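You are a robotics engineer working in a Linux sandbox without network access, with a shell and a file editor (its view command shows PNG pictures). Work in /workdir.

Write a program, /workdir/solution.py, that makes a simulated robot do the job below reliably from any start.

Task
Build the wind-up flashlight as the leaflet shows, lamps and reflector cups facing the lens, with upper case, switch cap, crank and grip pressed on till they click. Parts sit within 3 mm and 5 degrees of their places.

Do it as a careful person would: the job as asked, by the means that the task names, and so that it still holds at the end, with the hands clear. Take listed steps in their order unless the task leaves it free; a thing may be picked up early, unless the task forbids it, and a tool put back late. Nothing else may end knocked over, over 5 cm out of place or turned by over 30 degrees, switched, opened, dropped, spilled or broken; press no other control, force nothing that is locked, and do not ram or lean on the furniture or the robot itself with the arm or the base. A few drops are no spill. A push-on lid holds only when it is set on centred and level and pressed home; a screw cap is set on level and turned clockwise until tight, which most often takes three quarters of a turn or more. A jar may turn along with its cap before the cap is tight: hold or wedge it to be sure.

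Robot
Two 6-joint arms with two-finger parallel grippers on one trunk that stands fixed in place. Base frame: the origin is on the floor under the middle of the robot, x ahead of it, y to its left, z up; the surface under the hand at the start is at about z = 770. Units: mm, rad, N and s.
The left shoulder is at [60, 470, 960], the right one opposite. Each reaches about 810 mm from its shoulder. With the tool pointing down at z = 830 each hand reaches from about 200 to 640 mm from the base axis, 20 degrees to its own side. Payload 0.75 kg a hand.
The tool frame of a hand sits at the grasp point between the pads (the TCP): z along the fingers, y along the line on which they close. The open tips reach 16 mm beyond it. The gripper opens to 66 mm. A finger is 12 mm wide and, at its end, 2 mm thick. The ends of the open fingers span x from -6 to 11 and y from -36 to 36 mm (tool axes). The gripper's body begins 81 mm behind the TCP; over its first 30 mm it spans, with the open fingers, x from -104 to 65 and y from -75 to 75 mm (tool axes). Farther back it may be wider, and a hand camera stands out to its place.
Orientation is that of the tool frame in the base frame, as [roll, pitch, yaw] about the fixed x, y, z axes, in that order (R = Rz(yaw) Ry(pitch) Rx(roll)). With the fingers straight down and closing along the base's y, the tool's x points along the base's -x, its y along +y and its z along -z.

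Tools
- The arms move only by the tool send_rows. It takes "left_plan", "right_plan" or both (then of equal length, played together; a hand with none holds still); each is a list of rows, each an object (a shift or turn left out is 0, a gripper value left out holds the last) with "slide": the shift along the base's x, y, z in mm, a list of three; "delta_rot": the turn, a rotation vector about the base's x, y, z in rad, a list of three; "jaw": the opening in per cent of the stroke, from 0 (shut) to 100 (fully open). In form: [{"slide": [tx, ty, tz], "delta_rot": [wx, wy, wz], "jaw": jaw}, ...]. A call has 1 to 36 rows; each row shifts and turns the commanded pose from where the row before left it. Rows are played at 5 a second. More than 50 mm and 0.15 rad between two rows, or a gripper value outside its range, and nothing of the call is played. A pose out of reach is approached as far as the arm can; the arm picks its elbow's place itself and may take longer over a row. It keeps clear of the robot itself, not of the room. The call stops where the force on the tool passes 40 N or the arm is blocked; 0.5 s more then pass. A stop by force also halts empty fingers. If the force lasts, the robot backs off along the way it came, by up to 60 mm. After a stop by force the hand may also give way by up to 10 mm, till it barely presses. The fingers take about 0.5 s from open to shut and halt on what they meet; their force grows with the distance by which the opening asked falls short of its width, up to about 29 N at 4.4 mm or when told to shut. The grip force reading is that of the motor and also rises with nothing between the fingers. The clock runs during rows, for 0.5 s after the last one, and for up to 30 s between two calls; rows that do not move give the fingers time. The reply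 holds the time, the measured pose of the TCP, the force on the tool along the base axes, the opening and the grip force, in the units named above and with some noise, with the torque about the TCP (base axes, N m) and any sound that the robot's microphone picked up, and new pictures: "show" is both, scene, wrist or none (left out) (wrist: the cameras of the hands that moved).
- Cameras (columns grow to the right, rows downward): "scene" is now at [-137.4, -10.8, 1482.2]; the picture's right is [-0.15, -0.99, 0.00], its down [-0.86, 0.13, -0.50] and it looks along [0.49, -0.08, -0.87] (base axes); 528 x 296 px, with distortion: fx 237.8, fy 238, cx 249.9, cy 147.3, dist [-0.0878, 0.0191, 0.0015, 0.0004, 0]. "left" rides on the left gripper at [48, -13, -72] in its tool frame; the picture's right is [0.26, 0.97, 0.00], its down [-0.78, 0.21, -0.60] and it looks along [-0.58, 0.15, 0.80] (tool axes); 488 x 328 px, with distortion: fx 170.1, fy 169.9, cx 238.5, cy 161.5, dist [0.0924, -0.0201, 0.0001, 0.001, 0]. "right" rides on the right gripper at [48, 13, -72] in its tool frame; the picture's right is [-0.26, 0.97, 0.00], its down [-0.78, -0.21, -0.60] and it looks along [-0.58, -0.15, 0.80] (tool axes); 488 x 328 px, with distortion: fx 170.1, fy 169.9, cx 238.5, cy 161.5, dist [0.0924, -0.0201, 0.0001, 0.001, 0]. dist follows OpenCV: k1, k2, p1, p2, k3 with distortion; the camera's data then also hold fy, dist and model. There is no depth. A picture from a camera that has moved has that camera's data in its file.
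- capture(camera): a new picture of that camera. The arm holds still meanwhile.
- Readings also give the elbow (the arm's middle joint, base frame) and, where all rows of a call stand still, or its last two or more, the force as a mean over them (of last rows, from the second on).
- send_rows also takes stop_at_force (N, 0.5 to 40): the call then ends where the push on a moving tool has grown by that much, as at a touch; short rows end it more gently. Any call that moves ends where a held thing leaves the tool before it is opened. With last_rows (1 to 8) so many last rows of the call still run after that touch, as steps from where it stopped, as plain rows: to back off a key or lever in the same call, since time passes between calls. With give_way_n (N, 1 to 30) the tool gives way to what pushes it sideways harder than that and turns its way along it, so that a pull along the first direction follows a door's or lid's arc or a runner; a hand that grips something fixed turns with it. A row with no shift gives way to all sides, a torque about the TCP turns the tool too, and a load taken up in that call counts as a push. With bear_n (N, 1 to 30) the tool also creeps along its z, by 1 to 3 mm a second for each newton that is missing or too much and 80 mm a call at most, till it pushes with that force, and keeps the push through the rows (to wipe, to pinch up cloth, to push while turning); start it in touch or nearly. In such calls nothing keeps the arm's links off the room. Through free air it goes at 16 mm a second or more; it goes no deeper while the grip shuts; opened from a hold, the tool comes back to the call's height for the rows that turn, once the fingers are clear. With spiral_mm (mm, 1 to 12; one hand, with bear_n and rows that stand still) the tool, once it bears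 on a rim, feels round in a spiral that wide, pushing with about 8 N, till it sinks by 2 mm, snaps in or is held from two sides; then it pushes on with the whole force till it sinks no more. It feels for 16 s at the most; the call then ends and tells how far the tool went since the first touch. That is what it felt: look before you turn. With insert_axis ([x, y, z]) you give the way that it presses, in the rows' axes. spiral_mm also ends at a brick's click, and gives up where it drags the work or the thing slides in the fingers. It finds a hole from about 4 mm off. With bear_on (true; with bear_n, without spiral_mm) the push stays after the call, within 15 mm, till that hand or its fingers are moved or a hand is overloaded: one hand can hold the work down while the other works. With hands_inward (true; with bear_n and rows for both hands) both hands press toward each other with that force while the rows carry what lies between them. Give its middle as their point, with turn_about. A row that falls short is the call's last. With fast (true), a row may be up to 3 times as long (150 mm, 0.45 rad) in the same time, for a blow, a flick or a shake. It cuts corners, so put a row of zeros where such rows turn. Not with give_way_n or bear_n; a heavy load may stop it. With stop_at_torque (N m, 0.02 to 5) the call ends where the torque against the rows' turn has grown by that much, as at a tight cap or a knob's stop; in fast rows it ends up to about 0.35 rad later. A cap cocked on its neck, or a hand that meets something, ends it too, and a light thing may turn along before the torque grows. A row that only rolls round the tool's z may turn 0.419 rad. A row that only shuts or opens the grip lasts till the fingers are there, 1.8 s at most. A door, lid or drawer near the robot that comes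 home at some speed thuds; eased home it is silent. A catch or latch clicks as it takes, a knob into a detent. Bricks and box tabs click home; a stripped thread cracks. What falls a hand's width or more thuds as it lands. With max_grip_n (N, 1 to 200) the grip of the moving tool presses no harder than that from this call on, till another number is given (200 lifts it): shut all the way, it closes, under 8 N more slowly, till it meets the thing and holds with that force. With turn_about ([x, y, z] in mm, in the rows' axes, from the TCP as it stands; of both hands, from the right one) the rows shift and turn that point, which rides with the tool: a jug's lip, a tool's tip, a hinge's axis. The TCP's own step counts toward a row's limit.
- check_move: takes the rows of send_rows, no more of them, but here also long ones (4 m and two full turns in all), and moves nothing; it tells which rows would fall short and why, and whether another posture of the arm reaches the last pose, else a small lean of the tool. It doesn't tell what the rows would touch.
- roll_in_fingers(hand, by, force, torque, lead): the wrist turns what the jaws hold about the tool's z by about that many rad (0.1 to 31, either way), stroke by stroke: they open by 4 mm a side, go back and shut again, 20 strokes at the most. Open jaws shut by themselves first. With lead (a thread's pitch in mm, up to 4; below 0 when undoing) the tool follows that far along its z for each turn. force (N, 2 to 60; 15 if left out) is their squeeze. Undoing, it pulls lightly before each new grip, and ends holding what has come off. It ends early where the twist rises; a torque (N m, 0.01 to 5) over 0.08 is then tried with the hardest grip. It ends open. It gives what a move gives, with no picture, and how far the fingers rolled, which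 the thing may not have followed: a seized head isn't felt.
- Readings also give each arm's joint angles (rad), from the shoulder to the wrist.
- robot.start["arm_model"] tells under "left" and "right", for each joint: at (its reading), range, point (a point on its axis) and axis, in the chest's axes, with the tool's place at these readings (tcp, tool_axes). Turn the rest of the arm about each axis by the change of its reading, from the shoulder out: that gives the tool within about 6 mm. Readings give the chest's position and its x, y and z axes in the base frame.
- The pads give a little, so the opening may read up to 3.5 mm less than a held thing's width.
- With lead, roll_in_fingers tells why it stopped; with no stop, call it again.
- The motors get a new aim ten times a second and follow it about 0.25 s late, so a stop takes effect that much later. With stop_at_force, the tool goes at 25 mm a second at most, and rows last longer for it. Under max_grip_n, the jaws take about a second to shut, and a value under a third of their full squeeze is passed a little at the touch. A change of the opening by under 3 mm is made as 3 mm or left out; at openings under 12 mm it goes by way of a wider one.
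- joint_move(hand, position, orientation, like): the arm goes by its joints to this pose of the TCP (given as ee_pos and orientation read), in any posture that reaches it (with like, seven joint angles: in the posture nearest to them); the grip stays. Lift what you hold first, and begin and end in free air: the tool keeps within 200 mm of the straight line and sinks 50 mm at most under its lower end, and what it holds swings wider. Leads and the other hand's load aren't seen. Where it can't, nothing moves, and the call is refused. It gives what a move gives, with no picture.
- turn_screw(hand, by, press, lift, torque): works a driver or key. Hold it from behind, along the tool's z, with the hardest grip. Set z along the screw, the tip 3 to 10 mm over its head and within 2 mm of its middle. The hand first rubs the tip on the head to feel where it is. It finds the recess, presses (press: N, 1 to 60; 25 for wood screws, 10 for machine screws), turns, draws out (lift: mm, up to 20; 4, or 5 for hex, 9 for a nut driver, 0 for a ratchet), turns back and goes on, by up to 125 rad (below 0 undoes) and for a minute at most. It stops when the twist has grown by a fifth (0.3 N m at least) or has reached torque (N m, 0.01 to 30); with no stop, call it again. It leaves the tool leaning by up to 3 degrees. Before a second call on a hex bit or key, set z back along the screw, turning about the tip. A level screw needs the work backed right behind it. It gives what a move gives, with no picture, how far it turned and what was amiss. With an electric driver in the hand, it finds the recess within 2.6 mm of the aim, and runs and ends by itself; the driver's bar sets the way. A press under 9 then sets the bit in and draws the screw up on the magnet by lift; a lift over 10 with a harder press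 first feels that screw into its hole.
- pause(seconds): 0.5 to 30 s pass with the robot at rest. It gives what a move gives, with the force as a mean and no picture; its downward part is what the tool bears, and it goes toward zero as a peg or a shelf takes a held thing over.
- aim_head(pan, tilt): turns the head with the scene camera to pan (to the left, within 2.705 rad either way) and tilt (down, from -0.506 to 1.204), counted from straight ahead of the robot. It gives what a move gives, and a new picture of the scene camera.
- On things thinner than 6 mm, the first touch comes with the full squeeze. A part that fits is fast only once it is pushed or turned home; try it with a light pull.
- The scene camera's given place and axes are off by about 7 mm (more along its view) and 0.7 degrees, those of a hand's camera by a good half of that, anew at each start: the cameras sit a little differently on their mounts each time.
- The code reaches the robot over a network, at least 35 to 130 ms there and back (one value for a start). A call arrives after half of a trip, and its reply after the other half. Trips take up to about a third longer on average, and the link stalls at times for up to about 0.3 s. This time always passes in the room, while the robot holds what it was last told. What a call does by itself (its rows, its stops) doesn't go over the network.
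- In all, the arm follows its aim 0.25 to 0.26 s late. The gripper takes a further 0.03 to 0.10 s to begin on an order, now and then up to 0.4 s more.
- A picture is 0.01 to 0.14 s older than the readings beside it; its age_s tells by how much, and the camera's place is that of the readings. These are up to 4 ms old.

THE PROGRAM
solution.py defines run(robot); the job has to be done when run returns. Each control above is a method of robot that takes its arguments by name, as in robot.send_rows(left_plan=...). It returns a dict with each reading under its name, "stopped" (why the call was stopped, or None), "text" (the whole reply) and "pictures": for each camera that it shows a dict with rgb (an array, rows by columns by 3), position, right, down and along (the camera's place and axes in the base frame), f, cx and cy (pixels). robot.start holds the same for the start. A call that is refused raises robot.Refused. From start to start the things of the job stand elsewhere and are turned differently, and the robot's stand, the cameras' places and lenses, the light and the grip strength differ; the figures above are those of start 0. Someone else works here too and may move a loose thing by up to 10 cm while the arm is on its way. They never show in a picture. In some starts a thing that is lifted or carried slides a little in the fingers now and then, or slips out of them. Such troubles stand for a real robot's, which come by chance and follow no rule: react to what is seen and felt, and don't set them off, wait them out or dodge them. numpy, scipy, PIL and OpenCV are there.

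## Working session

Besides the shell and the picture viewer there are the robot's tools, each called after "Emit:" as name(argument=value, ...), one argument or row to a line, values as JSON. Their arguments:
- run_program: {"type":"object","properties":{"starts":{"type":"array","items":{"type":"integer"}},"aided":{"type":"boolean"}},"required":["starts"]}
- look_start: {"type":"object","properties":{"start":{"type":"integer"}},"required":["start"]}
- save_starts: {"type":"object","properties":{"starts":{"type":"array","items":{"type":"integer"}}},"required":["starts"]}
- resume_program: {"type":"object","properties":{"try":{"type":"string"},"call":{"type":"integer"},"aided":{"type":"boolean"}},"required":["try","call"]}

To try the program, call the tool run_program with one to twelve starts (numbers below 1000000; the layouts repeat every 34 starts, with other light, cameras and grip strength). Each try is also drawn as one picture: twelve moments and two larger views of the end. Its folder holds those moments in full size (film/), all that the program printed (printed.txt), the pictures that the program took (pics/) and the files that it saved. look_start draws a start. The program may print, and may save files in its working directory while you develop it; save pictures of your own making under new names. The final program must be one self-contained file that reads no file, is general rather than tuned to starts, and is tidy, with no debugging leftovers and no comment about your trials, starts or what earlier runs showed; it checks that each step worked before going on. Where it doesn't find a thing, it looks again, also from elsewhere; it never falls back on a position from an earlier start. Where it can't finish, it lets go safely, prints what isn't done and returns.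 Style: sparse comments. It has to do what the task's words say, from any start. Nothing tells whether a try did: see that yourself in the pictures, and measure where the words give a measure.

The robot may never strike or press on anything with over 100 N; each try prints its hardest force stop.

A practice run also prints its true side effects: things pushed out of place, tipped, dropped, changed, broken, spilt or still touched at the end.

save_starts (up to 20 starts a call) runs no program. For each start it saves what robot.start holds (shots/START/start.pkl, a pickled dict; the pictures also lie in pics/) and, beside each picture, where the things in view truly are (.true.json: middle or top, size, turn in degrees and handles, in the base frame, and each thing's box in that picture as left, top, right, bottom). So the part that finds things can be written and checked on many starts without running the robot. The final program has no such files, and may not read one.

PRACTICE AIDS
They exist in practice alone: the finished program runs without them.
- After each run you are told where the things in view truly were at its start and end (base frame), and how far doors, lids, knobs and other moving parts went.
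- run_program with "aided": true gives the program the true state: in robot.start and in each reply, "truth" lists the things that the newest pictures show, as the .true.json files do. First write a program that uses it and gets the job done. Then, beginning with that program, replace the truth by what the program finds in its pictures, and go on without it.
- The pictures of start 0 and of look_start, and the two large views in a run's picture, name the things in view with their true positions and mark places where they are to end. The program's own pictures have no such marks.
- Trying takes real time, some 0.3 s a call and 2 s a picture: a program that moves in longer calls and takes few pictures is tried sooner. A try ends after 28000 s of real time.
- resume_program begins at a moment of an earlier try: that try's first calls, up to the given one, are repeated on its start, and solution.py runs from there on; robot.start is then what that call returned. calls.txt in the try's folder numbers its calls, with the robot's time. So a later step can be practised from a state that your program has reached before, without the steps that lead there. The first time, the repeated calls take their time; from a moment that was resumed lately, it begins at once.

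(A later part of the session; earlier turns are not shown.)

```bash
cd /workdir; cat src/g_plan.py
```

```text
# ---------------------------------------------------------------- room to move

def ground(X):
    on_mat = (X[..., 0] > MAT_X[0]) & (X[..., 0] < MAT_X[1]) & (X[..., 1] > MAT_Y[0]) & (X[..., 1] < MAT_Y[1])
    return np.where(on_mat, 0.0, -MAT_THICK)


def corners_of(piece):
    if 'corners' in piece:
        return piece['corners']
    a = np.arange(24) * np.pi / 12
    ring = np.c_[np.cos(a), np.sin(a), 0 * a] * piece['radius']
    return np.vstack([ring + EZ * piece['half'], ring - EZ * piece['half']]) @ piece['axes'].T + piece['centre']


class Terrain:
    """The height of whatever stands on the bench, as seen from above, widened by several margins."""
    CORNER, SIZE, MARGINS = np.array([-560, -360]), (1120, 660), np.array([0, 1, 2, 3, 5, 8, 13, 20])

    def __init__(self, bodies):
        y, x = np.mgrid[:self.SIZE[1], :self.SIZE[0]] + self.CORNER[::-1, None, None]
        leaflet = np.where(x < 130, 80 + np.clip(x + 100, 0, 200) / 25, 150)
        height = np.float32(np.maximum((y - leaflet) / 0.7, 0) - MAT_THICK)
        for X in (apply(T, corners_of(piece)) for shape, T in bodies + KEEP_OUT for piece in shape.pieces):
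            low = np.clip(np.floor(X[:, :2].min(0)).astype(int) - self.CORNER, 0, None)
            patch = height[low[1]:low[1] + int(np.ptp(X[:, 1])) + 2, low[0]:low[0] + int(np.ptp(X[:, 0])) + 2]
            cells = np.dstack(np.mgrid[:patch.shape[0], :patch.shape[1]][::-1]) + low + self.CORNER
            hull = cv2.convexHull(X[:, :2].astype(np.float32))[:, 0]
            inward = (np.roll(hull, -1, 0) - hull) @ [[0, 1], [-1, 0]]
            covered = (cells @ inward.T >= (hull * inward).sum(1)).all(-1)
            patch[covered] = np.maximum(patch[covered], X[:, 2].max())
        self.heights = np.stack([cv2.dilate(height, cv2.getStructuringElement(cv2.MORPH_ELLIPSE if r < 10 else cv2.MORPH_RECT, (2 * r + 1,) * 2))
                                 for r in self.MARGINS], -1)

    def at(self, X):
        i = np.clip(np.rint(X[..., :2] - self.CORNER), 0, np.subtract(self.SIZE, 1)).astype(int)
        return self.heights[i[..., 1], i[..., 0]]

    def clearance(self, poses, points):
        """For each pose, the least distance of the points from the terrain; below 0 inside it."""
        result = []
        for T in np.array_split(poses.astype(np.float32), len(poses) // 300 + 1):
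            X = points.astype(np.float32) @ T[:, :3, :3].transpose(0, 2, 1) + T[:, None, :3, 3]
            result.append(np.minimum((X[..., 2:] - self.at(X)).min(1), self.MARGINS + 0.5).max(1))
        return np.concatenate(result)

    def crowding(self, poses, width):
        """A cost for how near the fingers and the gripper come to anything."""
        tips, body = self.clearance(poses, finger_points(width)), self.clearance(poses, BODY)
        cost = (np.maximum(3 - tips, 0) / 1.5) ** 2 + (np.maximum(18 - body, 0) / 8) ** 2
        return np.where((tips > 0.4) & (body > 6), cost, np.inf)

    def lift(self, T, points):
        """How far a pose must rise to pass well over everything, parts that were moved unseen too."""
        X = apply(T, points)
        return max(0.0, (np.maximum(self.at(X)[:, -1], 28) + 16 - X[:, 2]).max())

    def free_spots(self, radius, count=9):
        """Places on the mat with the most room round them, well apart."""
        y, x = np.mgrid[:self.SIZE[1], :self.SIZE[0]] + self.CORNER[::-1, None, None]
        on_mat = cv2.distanceTransform((ground(np.dstack([x, y])) == 0).astype(np.uint8), cv2.DIST_L2, 3)
        room = np.minimum(cv2.distanceTransform((self.heights[..., 0] < 0.1).astype(np.uint8), cv2.DIST_L2, 3), on_mat + 15)
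        spots = []
        while len(spots) < count and room.max() > radius:
            j, i = np.unravel_index(room.argmax(), room.shape)
            spots.append(self.CORNER + (i, j))
            cv2.circle(room, (int(i), int(j)), 55, 0, -1)
        return spots


def deck_room(poses):
    """How far the hand, taken as a few balls, is from the robot's own deck, for tool poses in the base frame."""
    balls = np.array([[0, 45, -87, 52], [0, -45, -87, 52], [-130, 0, -94, 10], [62, 0, -96, 20], [0, 0, -187, 60], [3, 0, -30, 71]])
    out, up = (poses[..., k, :3] @ balls[:, :3].T + poses[..., k, 3:] - edge for k, edge in ((0, 160), (2, 827)))
    return (np.hypot(np.maximum(out, 0), np.maximum(up, 0)) - balls[:, 3]).min(-1)


def strain(arm, poses):
    """A cost for tool poses: lean, stretch, nearness to the deck and to the joints' limits; infinite out of reach."""
    q, far = arm.calibration.rough_joints(poses)
    lean = np.arccos(np.clip(-poses[..., 2, 2], -1, 1))
    spare = np.minimum(q - LOWEST, HIGHEST - q).min(-1)
    cost = (lean / 0.65) ** 2 + 0.4 * q[..., 3] ** 2 + 0.03 * q[..., 5] ** 2
    cost += (np.maximum(far - 530, 0) / 40) ** 2 + (np.maximum(far - 570, 0) / 9) ** 2
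    cost += (np.maximum(0.6 - q[..., 4], 0) / 0.25) ** 2 + (np.maximum(0.25 - spare, 0) / 0.15) ** 2
    room = deck_room(forward(arm.side, q))
    cost += (np.maximum(25 - room, 0) / 7) ** 2 + (np.maximum(0.07 - spare, 0) / 0.015) ** 2
    return np.where((far < 598) & (far > 220) & (room > 8) & (spare > 0.01) & (q[..., 4] > 0.22) & (lean < 1.2), cost, np.inf)


def tool_turns(leans):
    """Tool orientations with every heading, leaning all ways by the given degrees."""
    around = np.arange(24) * np.pi / 12
    tilts = [np.eye(3)] + [rot(lean * DEG * np.array([np.cos(a), np.sin(a), 0])) for lean in leans for a in around[::2]]
    return np.array([frame(tilt @ rot(EZ * a) @ DOWN) for tilt in tilts for a in around])


LOOKOUTS = tool_turns((12, 24, 36, 48))


def cheapest(poses, cost, extra, batch=60):
    """The pose of least cost, where the dear extra cost is reckoned only as far as needed."""
    order = np.argsort(cost)
    best, total = None, np.inf
    for k in range(0, len(order), batch):
        some = order[k:k + batch]
        if cost[some[0]] >= total:
            break
        sums = cost[some] + extra(poses[some])
        if sums.min() < total:
            best, total = poses[some[sums.argmin()]], sums.min()
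    return best, total


def lookout(arm, terrain, target, distance, wish, spare=20.0):
    """A tool pose from which the open hand's camera sees the target from about the wished direction."""
    poses, costs = [], []
    for aside in 16, 4, -8:
        ray = arm.mount[:3, :3] @ rot(EX * aside * DEG) @ EZ
        ray = unit(ray * [1, 0, 1] - arm.mount[1, 3] / distance * EY)
        for far in 1, 1.2:
            T = LOOKOUTS.copy()
            T[:, :3, 3] = target - T[:, :3, :3] @ (arm.mount[:3, 3] + distance * far * ray)
            off = np.arccos(np.clip(-T[:, :3, :3] @ ray @ unit(wish), -1, 1))
            way = np.abs(arm.calibration.rough_joints(T)[0] - arm.q).max(1)
            poses.append(T)
            costs.append(0.5 * strain(arm, T) + (off / 0.3) ** 2 + 0.2 * way + 4 * (far - 1))
    points = np.vstack([finger_points(66)[::9], BODY])
    lower = shift(z=15 - spare)
    return cheapest(np.vstack(poses), np.concatenate(costs), lambda T: np.where(terrain.clearance(lower @ T, points) > 14, 0, np.inf))


# ---------------------------------------------------------------- planning grasps

PICK_PLAY, SEAT_PLAY, REGRASP = 6.0, 2.5, 3.0
FIRM_WIDTH = 10.0  # a narrower pinch cannot press a part home


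class Stop:
    """A place for a part, with what it costs each arm to hold it there by each grasp.

    options: pairs of a pose that will do and its cost; play: how far the fingers open there."""

    def __init__(self, arms, kind, options, play):
        self.kind, self.play, self.checked = kind, play, False
        self.places = np.vstack([T @ kind.turns for T, _ in options])
        extra = np.repeat([cost for _, cost in options], len(kind.turns))
        z, y = (self.places[:, 2, :3] @ kind.grasps[:, :3, k].T for k in (2, 1))
        self.turn, self.grasp = np.nonzero((z < -0.36) & (np.abs(y) < 0.4))
        poses = self.poses()
        corners = np.array([[65, 0, -70], [-104, 0, -108], [5.3, 0, 16], [-4.4, 0, 16]])
        low = poses[:, 2, :3] @ corners.T + poses[:, 2, 3:] - ground(poses[:, None, :3, 3])
        cost = (poses[:, 2, 1] / 0.15) ** 2 + extra[self.turn] + np.where((low > [0, 0, 0.4, 0.4]).all(1), 0, np.inf)
        self.costs = np.array([strain(arm, poses) + cost for arm in arms])
        self.keep(np.isfinite(self.costs).any(0))

    def poses(self):
        return self.places[self.turn] @ self.kind.grasps[self.grasp]

    def keep(self, mask):
        self.turn, self.grasp, self.costs = self.turn[mask], self.grasp[mask], self.costs[:, mask]
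        self.least = np.full((len(self.costs), len(self.kind.grasps)), np.inf)
        for least, cost in zip(self.least, self.costs):
            np.minimum.at(least, self.grasp, cost)

    def check(self, terrain):
        poses, widths = self.poses(), self.kind.widths[self.grasp]
        for width in set(widths):
            self.costs[:, widths == width] += terrain.crowding(poses[widths == width], min(width + self.play, 66))
        self.keep(np.isfinite(self.costs).any(0))
        self.checked = True

    def best(self, arm, grasp):
        """The part's pose, of all that look alike, in which this arm best holds it by this grasp."""
        return self.places[self.turn[np.where(self.grasp == grasp, self.costs[arm], np.inf).argmin()]]


def steady(kind, T):
    """Whether a part will not tip over, and a large one is the right way up."""
    X = apply(T, kind.shape.points)
    footing = min(cv2.minAreaRect(X[:, :2].astype(np.float32))[1])
    return footing > 0.3 * np.ptp(X[:, 2]) and (T[2, 2] > 0.9 or kind.radius < 50)


def resting_places(kind, terrain):
    """Poses in which a part can be put down on the mat, with their costs."""
    places = []
    for spot in terrain.free_spots(np.sort(kind.size)[1] / 2 + 14):
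        for up in kind.ups:
            for R in headings(kind, up, np.pi / 6):
                T = set_down(kind, R, spot)
                X = apply(T, kind.shape.points[::5])
                if ground(X).min() == 0 and terrain.at(X)[:, 5].max() < 0.1 and steady(kind, T):
                    places.append((T, 0.5 * (kind.spins and abs(up[2]) < 0.9)))
    return places


def seats(part):
    """Where to let a part go, with the costs: one that does not click may slide down the last bit by itself."""
    return [(part.seat, 0)] + [(shift(z=0.55 * part.kind.entry) @ part.seat, 1.5)] * (not part.kind.clicks)


def best_place(arm, kind, H, options, terrain, width):
    """The best of the poses on offer for a part that sits at H in the hand, or None."""
    poses = np.vstack([T @ kind.turns for T, _ in options]) @ inv(H)
    cost = strain(arm, poses) + (poses[:, 2, 1] / 0.15) ** 2 + np.repeat([extra for _, extra in options], len(kind.turns))
    cost += 0.3 * np.abs(arm.calibration.rough_joints(poses)[0] - arm.q).max(1)
    tool = cheapest(poses, cost, lambda T: terrain.crowding(T, width))[0]
    return None if tool is None else tool @ H


def route(stops, terrain, grasp_costs):
    """The cheapest chain of moves from the first stop to the second: its cost and its first move."""
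    while True:
        least = np.array([s.least for s in stops]).reshape(len(stops), -1)
        flat = grasp_costs.ravel()
        total, chains = np.where(np.arange(len(stops)) == 0, 0, np.inf), [[] for _ in stops]
        for _ in range(4):
            holding = total[:, None] + least + flat
            source = holding.argmin(0)
            placed = holding.min(0) + least + REGRASP
            before = list(chains)
            for k in np.flatnonzero(placed.min(1) < total - 1e-6):
                g = placed[k].argmin()
                total[k], chains[k] = placed[k, g], before[source[g]] + [(g, k)]
        fresh = [stops[k] for _, k in chains[1] if not stops[k].checked]
        if not fresh:
            break
        for stop in fresh:
            stop.check(terrain)
    if not chains[1]:
        return np.inf, None
    g, k = chains[1][0]
    arm, grasp = divmod(g, stops[0].least.shape[1])
    return total[1] - REGRASP, (arm, grasp, stops[0].best(arm, grasp), stops[k].best(arm, grasp), k == 1)


def plan(arms, part, goals, terrain):
    """The next move of a part to one of goals, or None: arm, grasp, its pose now and after, and whether that is the goal."""
    stops = [Stop(arms, part.kind, [(part.pose, 0)], PICK_PLAY), Stop(arms, part.kind, goals, SEAT_PLAY)]
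    if part.kind.clicks:
        stops[1].keep(part.kind.widths[stops[1].grasp] > FIRM_WIDTH)
    for stop in stops:
        stop.check(terrain)
    costs = part.kind.costs + part.dislike
    cost, move = route(stops, terrain, costs)
    if cost > REGRASP + 1.5:
        stops += [Stop(arms, part.kind, [place], PICK_PLAY) for place in resting_places(part.kind, terrain)]
        move = route(stops, terrain, costs)[1]
    return move


def plan_stroke(arms, part, motions, terrain):
    """An arm, a grasp and the part's pose, of all that look alike, by which it can be led through some motions."""
    stop = Stop(arms, part.kind, [(part.pose, 0)], PICK_PLAY)
    stop.check(terrain)
    costs = stop.costs + [strain(arm, motions[:, None] @ stop.poses()).max(0) for arm in arms]
    costs += (part.kind.costs + part.dislike)[:, stop.grasp]
    if not np.isfinite(costs).any():
        raise Trouble(f'there is no room to take the {part.name}')
    k, i = np.unravel_index(costs.argmin(), costs.shape)
    return k, stop.grasp[i], stop.places[stop.turn[i]]
```

```bash
cd /workdir; sed -n 1,300p src/i_job.py
```

```text
# ---------------------------------------------------------------- keeping track of the bench

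class Missing(Exception):
    """Something that cannot be found; the job ends."""


class Part:
    def __init__(self, name, kind, host=None, place=I4):
        self.name, self.kind, self.host, self.place = name, kind, host, place
        self.pose, self.built, self.snapped, self.felt = None, False, False, False
        self.dislike = np.zeros((2, len(kind.grasps)))

    @property
    def centre(self):
        return apply(self.pose, self.kind.middle)

    @property
    def seat(self):
        T = self.host.pose @ self.place
        return frame(self.place[:3, :3], T[:3, 3]) if self.host.kind.spins else T

    def misplacement(self):
        """How far the part is beside its seat and above it, and by how many degrees it is turned."""
        D = inv(self.seat) @ self.pose @ self.kind.turns
        off, axes = apply(D[0], self.kind.middle) - self.kind.middle, [2] if self.kind.spins else [0, 1, 2]
        return norm(off[:2]), off[2], np.arccos(np.clip(D[:, axes, axes].min(1).max(), -1, 1)) / DEG

    def sits(self, leniency=1.0):
        """The pictures tell the tilt of a small part only roughly, but one that is perched on its seat is well off."""
        beside, above, turned = self.misplacement()
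        return np.hypot(beside, above) < 2.3 * leniency and turned < (3.5 + 70 / self.kind.radius) * leniency

    def is_engaged(self):
        beside, above, turned = self.misplacement()
        return beside < 5 and above < self.kind.entry - 1 and turned < 16

    def is_on_case(self):
        return self.pose is not None and (np.abs(self.centre[:2]) < [78, 30]).all()


def kit():
    """The parts by name, as far as the leaflet and the fixtures tell where they are."""
    parts = {'lower case': Part('lower case', LOWER_CASE)}
    for name, kind, host, place in STEPS:
        parts[name] = Part(name, kind, parts[host], place)
    for name, x in zip(('lower case', 'lamp board', 'lens'), (0, *HOLDERS)):
        parts[name].pose = shift(x)
    return parts


# Where each arm looks on its side of the bench, and from which direction.
SURVEY = [(30, -30, (0, -0.5, 1)), (20, 0, (0.7, 0, 1)), (60, 0, (-0.4, -0.5, 1)), (60, -130, (0.3, 0.3, 1)),
          (200, -130, (0, -0.3, 1)), (310, -110, (-0.3, 0, 1)), (290, 20, (0, -0.4, 1)), (230, 65, (-0.2, -0.3, 1)),
          (150, 30, (0.4, -0.3, 1))]


class Workshop:
    """The robot at its bench: it keeps track of the arms, the cameras and the parts."""

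    def __init__(self, robot):
        self.robot, self.kit = robot, kit()
        self.arms = [Arm(robot, name) for name in ('left', 'right')]
        self.parts = [self.kit[step[0]] for step in STEPS]
        self.active, self.views, self.random = None, [], np.random.default_rng(0)

    def bodies(self, *but):
        return [(p.kind.shape, p.pose) for p in self.parts if p.pose is not None and p not in but]

    def scenery(self, *but):
        return [(FIXTURES if self.kit['lower case'] in but else BENCH, I4), (TABLE_TOP, I4)] + self.bodies(*but)

    def terrain(self, *but):
        return Terrain([(BENCH, I4)] + self.bodies(*but))

    def go(self, arm, T, jaw, terrain, load=np.zeros((0, 3)), spare=0):
        points = np.vstack([finger_points(max(arm.width, jaw or 0))[::7], BODY, load])
        for _ in range(2):
            arm.travel(T, lambda S: terrain.lift(shift(z=-spare) @ S, points) if terrain else 0, jaw)
            if norm(gap(T, arm.pose) * [1, 1, 1, 200, 200, 200]) < 30:
                return
        raise Trouble(f'the {arm.name} arm does not get there')

    def park(self, arm):
        T = arm.calibration.room @ frame(DOWN, (300, -430 * arm.side, 1000))
        self.go(arm, T, 66, self.terrain() if arm.calibration.room is not I4 else None)

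    def use(self, arm):
        if self.active not in (None, arm):
            self.park(self.active)
        self.active = arm

    def find_bench(self):
        for arm in self.arms:
            self.park(arm)
        for pan, tilt in (0, 1.0), (0, 0.85), (0.25, 0.95), (-0.25, 0.95):
            bench = bench_in(self.robot.aim_head(pan=pan, tilt=tilt)['pictures']['scene'])
            if bench is not None:
                for arm in self.arms:
                    arm.calibration.room = inv(bench)
                return
        raise Missing('the lower case was not found')

    def loosen(self, mm):
        for arm in self.arms:
            arm.calibration.loosen(mm)

    def place_view(self, arm, shot, tries=2, learn=True, held=()):
        """The view of a shot, placed by the bench that it shows, and how well that fits; it also calibrates the arm."""
        origin = np.zeros(3)
        T, doubt = arm.calibration.expect(shot[1], origin)
        view = arm.view(*shot)
        view.bodies += [(shape, inv(arm.mount) @ H) for shape, H in held]
        others = self.scenery()[1:]
        fit = hunt([view], BENCH, I4, np.linalg.inv(doubt), others, tries)
        if learn and fit.score < 0.35:
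            pushed = np.diag([1, 1, 0, 0, 0, MAT_LEVER ** -2]) * 7 ** 2
            wide = hunt([view], BENCH, I4, np.linalg.inv(doubt + pushed), others, 8)
            if wide.score > max(1.2 * fit.score + 0.03, 0.27):
                fit = wide
                self.loosen(7)
        if fit.score > 0.15:
            view.pose = inv(fit.T) @ view.pose
            if learn:
                arm.calibration.learn(shot[1], origin, inv(fit.T) @ T, np.linalg.inv(fit.info))
        return view, fit.score

    def look(self, arm, held=(), free=True):
        return self.place_view(arm, arm.shot(free), held=held)[0]

    def survey_shots(self, arm, vary=0.0):
        self.use(arm)
        terrain, shots, mirror = self.terrain(), [], np.array([arm.side, 1, 1])
        for x, y, wish in SURVEY:
            target, wish = np.array([[x, y, 0], wish]) * mirror + self.random.normal(size=(2, 3)) * [[20, 20, 0], [0.3, 0.3, 0]] * vary
            T = lookout(arm, terrain, target, 205, wish, 60)[0]
            if T is not None:
                with suppress(Trouble):
                    self.go(arm, T, 66, terrain, spare=45)
                    shots.append(arm.shot())
        return shots

    def calibrate(self, arm):
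        """Surveys the arm's side of the bench and learns the arm's errors from it; returns the views."""
        blank = arm.calibration
        for vary in 0, 1, 1:
            shots, results = self.survey_shots(arm, vary), []
            arm.find_fingers(shots)
            for first in range(3):
                arm.calibration = deepcopy(blank)
                order = shots[first:3] + shots[:first] + shots[3:]
                scores = [self.place_view(arm, shot, (32, 12, 8, 4)[min(k, 3)])[1] for k, shot in enumerate(order)]
                results.append((np.mean(scores[:4]), arm.calibration))
                if results[-1][0] > 0.36:
                    break
            score, arm.calibration = max(results, key=lambda r: r[0])
            if score > 0.2:
                return [self.place_view(arm, shot, learn=False)[0] for shot in shots]
            arm.calibration = blank
        raise Missing(f'the {arm.name} camera does not find the bench')

    def survey(self):
        return [self.place_view(arm, shot)[0] for arm in self.arms for shot in self.survey_shots(arm, 1)]

    def take_stock(self, views):
        """Checks where the loose parts are thought to be, and looks for those that are not there."""
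        loose = [self.kit[name] for name in EASIEST_TO_TELL if not self.kit[name].built]
        for part in loose:
            nearest = [] if part.pose is None else nearest_views(views, part.centre, 3)
            if nearest and self.fit(part, nearest, 2, 3).support < 0.55 * part.kind.plain:
                part.pose = None
        for part in loose:
            if part.pose is None:
                fit = find(part.kind, views, self.bodies())
                part.pose = fit and fit.T

    def close_views(self, centre, bearings=(0, 100, -100, 180, 50, -50), distance=140):
        """Three views of a place from different sides."""
        terrain, views, eyes = self.terrain(), [], []
        first = self.active if abs(centre[0]) < 80 else self.arms[int(centre[0] > 0)]
        for arm in sorted(self.arms, key=lambda arm: arm is not first):
            home = unit((apply(arm.calibration.room, shoulder(arm.side)) - centre) * [1, 1, 0])
            for bearing in bearings:
                T = lookout(arm, terrain, centre, distance, rot(EZ * bearing * DEG) @ home * 0.75 + EZ, 25)[0]
                if T is None or any(norm((T @ arm.mount)[:3, 3] - eye) < 40 for eye in eyes):
                    continue
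                self.use(arm)
                eyes.append((T @ arm.mount)[:3, 3])
                with suppress(Trouble):
                    self.go(arm, T, 66, terrain)
                    views.append(self.look(arm))
                if len(views) == 3:
                    break
            if len(views) > 1:
                self.views = views
                return views
        raise Trouble('the place cannot be seen')

    def fit(self, part, views, mm, degrees, tries=1):
        """A fit of a part near where it is thought to be."""
        info = about(spread(mm, degrees), part.pose[:3, :3] @ part.kind.middle)
        return hunt(views, part.kind.shape, part.pose, info, self.scenery(part), tries)

    def refit_host(self, part, views):
        """The case is loose in its jig and takes along what is built into it; the crank has play of its own."""
        lower, upper, crank = (self.kit[name] for name in ('lower case', 'upper case', 'crank'))
        case = upper if upper.snapped else lower
        level = frame(rot(EZ * heading(case.pose)), (*case.pose[:2, 3], case.place[2, 3]))
        fit = hunt(views, case.kind.shape, level, spread([0.6, 0.6, 0.25], [0.3, 0.3, 0.6]), self.scenery(case))
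        if fit.support > 0.4 * case.kind.plain:
            moved = fit.T @ inv(case.pose)
            for other in self.kit.values():
                if other.built or other in (lower, case):
                    other.pose = moved @ other.pose
        if part.host is crank:
            fit = hunt(views, CRANK.shape, crank.pose, spread([0.6, 0.6, 0.4], [1.5, 1.5, 4]), self.scenery(crank), 4)
            if fit.support > 0.4 * CRANK.plain:
                crank.pose = fit.T

    def track(self, part, views):
        """Fits a part that is on the case; whether it shows. One that was felt to reach its seat may show less well."""
        self.refit_host(part, views)
        plain, least = part.kind.plain, 0.25 if part.felt else 0.5
        best, fit = self.fit(part, views, [0.8, 0.8, 1.5], 2.5, 2), self.fit(part, views, [3, 3, 4], 10, 16)
        if fit.support > max(1.25 * best.support + 0.02, 0.55 * plain):
            best = fit
        if best.support < 1.3 * least * plain and not part.built and not part.snapped:
            fit = self.fit(part, views, [8, 5, 6], 25, 96)
            best = fit if fit.support > 0.85 * plain else best
        if best.support > least * plain:
            part.pose = best.T
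        return best.support > least * plain

    def inspect(self, part, centre, leniency=1.0):
        """Looks at a place from near by; whether the part rests there."""
        kind, views = part.kind, self.close_views(centre)
        rivals = [p for p in self.parts if not p.built and p.pose is not None and norm(p.centre - centre) < 12]
        others = self.scenery(part, *rivals)
        fit = locate(kind, views, centre, others, 4)
        if part.pose is not None:
            fit = max(fit, polish(kind, views, self.fit(part, views, [2, 2, 1], 3), others, 3), key=merit)
        if fit.support < leniency * kind.plain or intrudes(kind, fit.T, self.bodies(*(p for p in self.parts if not p.built))):
            return False
        if kind.wrong is not None:
            fit, margin = right_way_round(kind, views, fit.T, others)
            if margin < 1.15:
                views = views + self.close_views(apply(fit.T, kind.middle), (50, -50, 140, -140, 0), 112)
                fit = right_way_round(kind, views, fit.T, others)[0]
        for rival in rivals:
            rival.pose = None
        part.pose = fit.T
        return True

    def seek(self, part):
        """Finds a part, looking ever more widely; someone may have moved it."""
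        if part.is_on_case() and self.track(part, self.close_views(part.centre)):
            return
        if part.pose is not None:
            if self.inspect(part, part.centre):
                return
            part.pose = None
            fit = find(part.kind, self.views, self.bodies())
            if fit and self.inspect(part, apply(fit.T, part.kind.middle)):
                return
        for leniency in 1.0, 0.85, 0.75:
            views, tried = self.survey(), []
            self.take_stock(views)
            spots = [] if part.pose is None else [part.centre]
            spots += candidates(part.kind, views, self.bodies(part))[:3]
            spots += candidates(part.kind, views, self.bodies(*(p for p in self.parts if not p.built)))[:4]
            del views
            for spot in spots:
                if all(norm(spot - other) > 12 for other in tried):
                    tried.append(spot)
                    if self.inspect(part, spot, leniency):
                        return
                    part.pose = None
        raise Missing(f'the {part.name} was not found')


# ---------------------------------------------------------------- handling the parts

class Builder(Workshop):
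    """held: the part in the active hand, its pose there and the width by which it is held."""
    held = None

    def hover(self, arm, T, tolerance=0.9):
        """Goes straight to a pose and sees to it that the tool is turned as asked."""
        arm.line(T)
        for _ in range(3):
            if norm(gap(T, arm.pose)[3:]) > tolerance * DEG:
                arm.line(T)

    def check_hold(self, arm):
        part, _, width = self.held
        if not max(0.7, width - 4.5) < arm.width < width + 2.2:
            raise Trouble(f'the {part.name} is not in the fingers as it should be')

    def grasp(self, arm, part, G, width):
```

```bash
cd /workdir; sed -n 300,600p src/i_job.py
```

```text
    def grasp(self, arm, part, G, width):
        """Brings the fingers round a part by sight and shuts them."""
        kind = part.kind
        overlap = np.clip(apply(part.pose, kind.shape.points)[:, 2].max() - apply(part.pose @ G, PAD)[2], 4, 12)
        self.use(arm)
        self.go(arm, shift(z=overlap + 26) @ part.pose @ G, np.clip(width + PICK_PLAY, 10, 66), self.terrain())
        for mm in 0.8, 0.4:
            fit = self.fit(part, [self.look(arm)], [mm, mm, 0.3], [1, 1, 0.5 + mm])
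            if fit.count > 25 and fit.support < 0.35 * kind.plain:
                raise Trouble(f'the {part.name} is no longer there')
            part.pose = fit.T
            if mm > 0.5:
                self.hover(arm, shift(z=overlap + 9) @ part.pose @ G)
        goal = apply(part.pose @ G, PAD)
        arm.settle(PAD, goal + EZ * (overlap + 2), 0.8, 4)
        if arm.lower(PAD, goal, 0.8) > 2.5:
            raise Trouble('the fingers are blocked')
        arm.ease()
        arm.settle(PAD, goal, 0.5, 3)
        miss = gap(inv(arm.pose) @ part.pose @ G @ shift(*PAD), shift(*PAD))
        arm.grip(0)
        self.held = part, nudge(shift(*PAD), miss * [1, 0, 1, 0, 1, 0]) @ shift(*-PAD) @ inv(G), width
        self.check_hold(arm)

    def in_hand(self, arm, host=False, free=True):
        """Looks how the part sits in the fingers, and with host where its seat is; returns how far it has slid."""
        part, H, width = self.held
        self.check_hold(arm)
        view = self.look(arm, [(part.kind.shape, H)], free)
        tool, rider = arm.pose, view.bodies.pop()
        view.pose = tool @ arm.mount

        def fit(mm, degrees, tries):
            info = about(spread(mm, degrees, tool[:3, :3]), tool[:3, :3] @ (PAD - H[:3, 3]))
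            return hunt([view], part.kind.shape, tool @ H, info, self.scenery(part), tries)

        still, slid = fit([0.5, 0.25, 0.4], [0.7, 1.7, 0.7], 1), fit([3, 0.4, 3], [1.5, 10, 3], 16)
        now = inv(tool) @ (slid if slid.support > 1.3 * still.support + 0.02 else still).T
        self.held = part, now, width
        if host:
            view.bodies.append((rider[0], inv(arm.mount) @ now))
            self.refit_host(part, [view])
        return np.abs(apply(now, part.kind.shape.points) - apply(H, part.kind.shape.points)).max()

    def carry(self, arm, T, options, offset, play, host=False):
        """Brings the held part to an offset from the pose T, or from a better one of options if it slides in the fingers."""
        part, H, width = self.held
        terrain, near, far = self.terrain(), shift(*offset), shift(*offset + 14 * EZ)
        self.go(arm, far @ T @ inv(H), None, terrain, apply(H, part.kind.shape.points[::5]))
        for looks in range(5):
            before = part.seat if host else I4
            slid = self.in_hand(arm, host)
            H, moved = self.held[1], (part.seat if host else I4) @ inv(before)
            T, options = moved @ T, [(moved @ S, cost) for S, cost in options]
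            if slid < 1.5 and looks:
                return T
            if slid > 2:
                T = best_place(arm, part.kind, H, options, terrain, width + play)
                if T is None:
                    break
                if norm(gap(T @ inv(H), arm.pose)[3:]) > 12 * DEG:
                    self.go(arm, far @ T @ inv(H), None, terrain, apply(H, part.kind.shape.points[::5]))
            self.hover(arm, near @ T @ inv(H), 0.7)
        raise Trouble(f'the {part.name} has slid in the fingers')

    def let_go(self, arm, play):
        part, H, width = self.held
        if arm.width > 0.7:
            part.pose = arm.pose @ H
        arm.ease()
        arm.grip(min(max(width, arm.width) + play + 0.5, 66))
        self.held = None
        self.loosen(1.0)
        arm.rise(18)

    def put_down(self, arm, T):
        T = self.carry(arm, T, [(shift(z=z) @ T, z) for z in (0, 2, 4)], 10 * EZ, PICK_PLAY)
        arm.lower(PAD, apply(T @ inv(self.held[1]), PAD), -0.3)
        self.let_go(arm, PICK_PLAY)

    def engage(self, arm, T):
        """Lowers the held part into its seat, feeling for it where it is caught.

        Returns the pose in which to let it go, how far that is over the seat, the tool's point that is to meet the seat,
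        and the seat's place."""
        part, snaps = self.held[0], arm.snaps
        kind = part.kind
        for radius in 3, 4, 5:
            rise = apply(T, kind.middle)[2] - apply(part.seat, kind.middle)[2]
            T = self.carry(arm, T, seats(part), kind.aside + EZ * (kind.entry + 9 - rise), SEAT_PLAY, True)
            rise = apply(T, kind.middle)[2] - apply(part.seat, kind.middle)[2]
            goal = apply(part.seat, EZ * kind.entry) - EZ * kind.entry
            point = apply(self.held[1] @ inv(T), part.seat[:3, 3] + EZ * rise)
            caught = max(min(kind.entry - 2 - kind.give, 0.62 * kind.entry), rise + 1)
            if kind.aside.any():
                arm.settle(point, goal + 0.7 * kind.aside + EZ * (kind.entry + 1.5), 1.0, 3)
            arm.settle(point, goal + EZ * (kind.entry + 1.8), 0.35)
            heights = [np.inf, arm.lower(point, goal, rise - 0.7 * kind.give, kind.entry - 1.5 - kind.give)]
            while caught < heights[-1] < heights[-2] - 1.5 and arm.snaps == snaps:
                arm.feel_round(radius)
                heights.append(apply(arm.pose, point)[2] - goal[2])
            self.check_hold(arm)
            if heights[-1] <= caught or arm.snaps > snaps:
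                return T, rise, point, goal
            arm.ease()
            self.loosen(1.0)
            arm.rise(10)
        raise Trouble(f'the {part.name} does not find its seat')

    def insert(self, arm, T):
        """Sets the held part into its seat and pushes it home."""
        part, snaps = self.held[0], arm.snaps
        kind = part.kind
        T, rise, point, goal = self.engage(arm, T)
        height = apply(arm.pose, point)[2] - goal[2]
        if arm.snaps == snaps and height > rise + 1.5 + kind.clicks:
            height = arm.lower(point, goal, rise, np.inf, 8)
        if kind.clicks:
            part.snapped = arm.snaps > snaps or arm.push(point, 31, goal[2] - 2.5 - 2 * kind.give)
        self.let_go(arm, SEAT_PLAY)
        part.pose, part.felt = shift(z=-rise) @ T, height < 1.8

    def press(self, part):
        """Presses a part home with the shut fingertips; whether there was room to."""
        kind, terrain = part.kind, self.terrain()
        top = apply(part.pose, kind.top) if kind.clicks else part.centre + kind.top - kind.middle
        poses = LOOKOUTS.copy()
        poses[:, :3, 3] = top + EZ * 3 - poses[:, :3, :3] @ PAD
        choices = [cheapest(poses, strain(arm, poses) + (arm is not self.active), lambda T: terrain.crowding(T, 0))
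                   for arm in self.arms]
        arm, (T, _) = min(zip(self.arms, choices), key=lambda choice: choice[1][1])
        if T is None:
            return False
        self.use(arm)
        self.go(arm, shift(z=22) @ T, 0, terrain)
        self.look(arm)
        self.hover(arm, shift(z=8) @ T)
        self.look(arm)
        tips = PAD + np.array([[-4.85, 0, 0], [4.85, 0, 0]])
        lowness = np.exp(-(tips - PAD) @ T[2, :3] / 0.7)
        point, snaps = lowness @ tips / lowness.sum(), arm.snaps
        depth = -max(part.misplacement()[1], 0) - 3 - kind.give
        arm.settle(point, top + EZ * 3)
        height = arm.lower(point, top, depth, 0, 7)
        if kind.clicks and not part.snapped:
            part.snapped = arm.snaps > snaps or height > depth + 0.4 and arm.push(point, 33, top[2] + depth - 2)
        arm.ease()
        self.loosen(1.0)
        arm.rise(15)
        return True

    def move(self, part, goals):
        """Makes one move of a part toward one of goals; None stands for its seat."""
        move = plan(self.arms, part, goals or seats(part), self.terrain(part))
        if move is None:
            return False
        k, grasp, part.pose, T, last = move
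        arm, width = self.arms[k], part.kind.widths[grasp]
        lift = part.kind.entry + 5 if part.is_on_case() else 12
        part.dislike[k, grasp] += 1.0
        part.dislike[k, part.kind.widths == width] += 0.4
        self.grasp(arm, part, part.kind.grasps[grasp], width)
        part.pose, part.felt = None, False
        arm.rise(max(lift, 12))
        self.check_hold(arm)
        if last and not goals:
            self.insert(arm, T)
        else:
            self.put_down(arm, T)
        return True

    def make_room(self, part):
        """Takes away the loose part that lies nearest to one that cannot be reached."""
        near = [p for p in self.parts if not p.built and p is not part and p.pose is not None
                and norm(p.centre - part.centre) < p.kind.radius + part.kind.radius + 45]
        for other in sorted(near, key=lambda p: norm(p.centre - part.centre) - p.kind.radius)[:2]:
            self.seek(other)
            if self.move(other, resting_places(other.kind, self.terrain())):
                return
        raise Trouble(f'the {part.name} cannot be grasped')

    def free_hand(self):
        """After a mishap: lifts the hand clear and puts down what it still holds."""
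        arm = self.active
        if self.held is None:
            return
        part, H, width = self.held
        arm.grip(0)
        if part.pose is not None or arm.width < 0.7:
            pose, under = part.pose, apply(arm.pose, PAD) * [1, 1, 0]
            self.let_go(arm, SEAT_PLAY if part.is_on_case() else PICK_PLAY)
            part.pose = set_down(part.kind, np.eye(3), under) if pose is None else pose
            return
        arm.ease()
        arm.rise(12)
        terrain, R = self.terrain(), (arm.pose @ H)[:3, :3]
        hanging = [(shift(z=z) @ set_down(part.kind, R, spot), 6 + z / 2) for spot in terrain.free_spots(20) for z in (0, 4, 10, 18)]
        T = best_place(arm, part.kind, H, resting_places(part.kind, terrain) + hanging, terrain, arm.width + PICK_PLAY)
        if T is None:
            raise Trouble(f'there is no room to put the {part.name} down')
        self.go(arm, shift(z=15) @ T @ inv(H), None, terrain, apply(H, part.kind.shape.points[::5]))
        arm.lower(PAD, apply(T @ inv(H), PAD), -0.3)
        self.let_go(arm, PICK_PLAY)

    def build(self, part):
        """Goes on with a part until it is seen in its seat, or has clicked."""
        part.built, pressed = False, False
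        for _ in range(16):
            try:
                self.free_hand()
                if part.snapped:
                    self.track(part, self.close_views(part.centre))
                else:
                    self.seek(part)
                part.built = part.snapped if part.kind.clicks else part.sits()
                if part.built:
                    return
                pressed = not pressed and part.is_engaged() and self.press(part)
                if not pressed and not self.move(part, None):
                    self.make_room(part)
            except Trouble as trouble:
                print(f'{part.name}: {trouble}')
        raise Missing(f'the {part.name} does not go into its place')

    def review(self):
        """Before the case is closed: builds anew what has come out of its seat."""
        inner = [p for p in self.parts if p.built]
        for x in -30, 50:
            views = self.close_views(np.array([x, 0, 20.0]))
            for part in inner:
                if abs(part.centre[0] - x) < 40 and self.track(part, views) and not part.sits(1.5):
                    part.built = False
        for part in inner:
            if not part.built:
                self.build(part)

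    def swing_crank(self, by):
        """Takes the crank by its grip, lifts its arm level and winds it on by an angle."""
        crank, grip = self.kit['crank'], self.kit['grip']
        level = frame(rot(EZ * heading(crank.pose)), crank.seat[:3, 3])
        path = [level @ turn(EZ * a) for a in np.linspace(0, by, 2 + int(abs(by) / 0.2))]
        motions = np.array(path + [path[-1] @ turn(-3 * DEG * EY)]) @ inv(crank.pose)
        k, grasp, grip.pose = plan_stroke(self.arms, grip, motions, self.terrain(grip))
        arm = self.arms[k]
        grip.dislike[k, grasp] += 0.5
        self.grasp(arm, grip, GRIP.grasps[grasp], GRIP.widths[grasp])
        start, crank_in_hand = arm.pose, inv(arm.pose) @ crank.pose
        for T in motions @ start:
            arm.line(T, free=False)
            arm.step(PAD, apply(T, PAD), free=False)
            crank.pose = arm.pose @ crank_in_hand
        self.let_go(arm, PICK_PLAY)

    def rest_crank(self):
        """Sees to it that the crank's arm lies on the switch cap and its hub is down."""
        crank, grip = self.kit['crank'], self.kit['grip']
        for _ in range(8):
            try:
                self.free_hand()
                views = self.close_views(crank.centre)
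                self.refit_host(crank, views)
                crank.pose = hunt(views, CRANK.shape, crank.pose, spread(1.5, [3, 3, 7]), self.scenery(crank, grip), 16).T
                grip.pose = grip.seat
                left = wrap(heading(self.kit['upper case'].pose) + np.pi - heading(crank.pose))
                if abs(left) > 10 * DEG:
                    self.swing_crank(np.clip(left, -0.9, 0.9))
                elif angle(crank.pose[:3, 2], EZ) < 5.3 * DEG or not self.press(crank):
                    return
            except Trouble as trouble:
                print(f'crank: {trouble}')
        raise Missing('the crank does not rest on the switch cap')

    def work(self):
        self.find_bench()
        self.take_stock(sum((self.calibrate(arm) for arm in self.arms), []))
        for part in self.parts:
            if part.kind is UPPER_CASE:
                self.review()
            self.build(part)
        self.rest_crank()

    def withdraw(self):
        for _ in range(2):
            with suppress(Trouble):
                self.free_hand()
        for _ in range(2):
            with suppress(Trouble):
                if self.active:
                    self.park(self.active)
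                return


def run(robot):
    builder = Builder(robot)
    try:
        builder.work()
        print('The flashlight is built.')
    except (Trouble, Missing) as trouble:
        print(f'Stopped: {trouble}. Not mounted:', ', '.join(p.name for p in builder.parts if not p.built) or 'nothing')
    finally:
        builder.withdraw()
```

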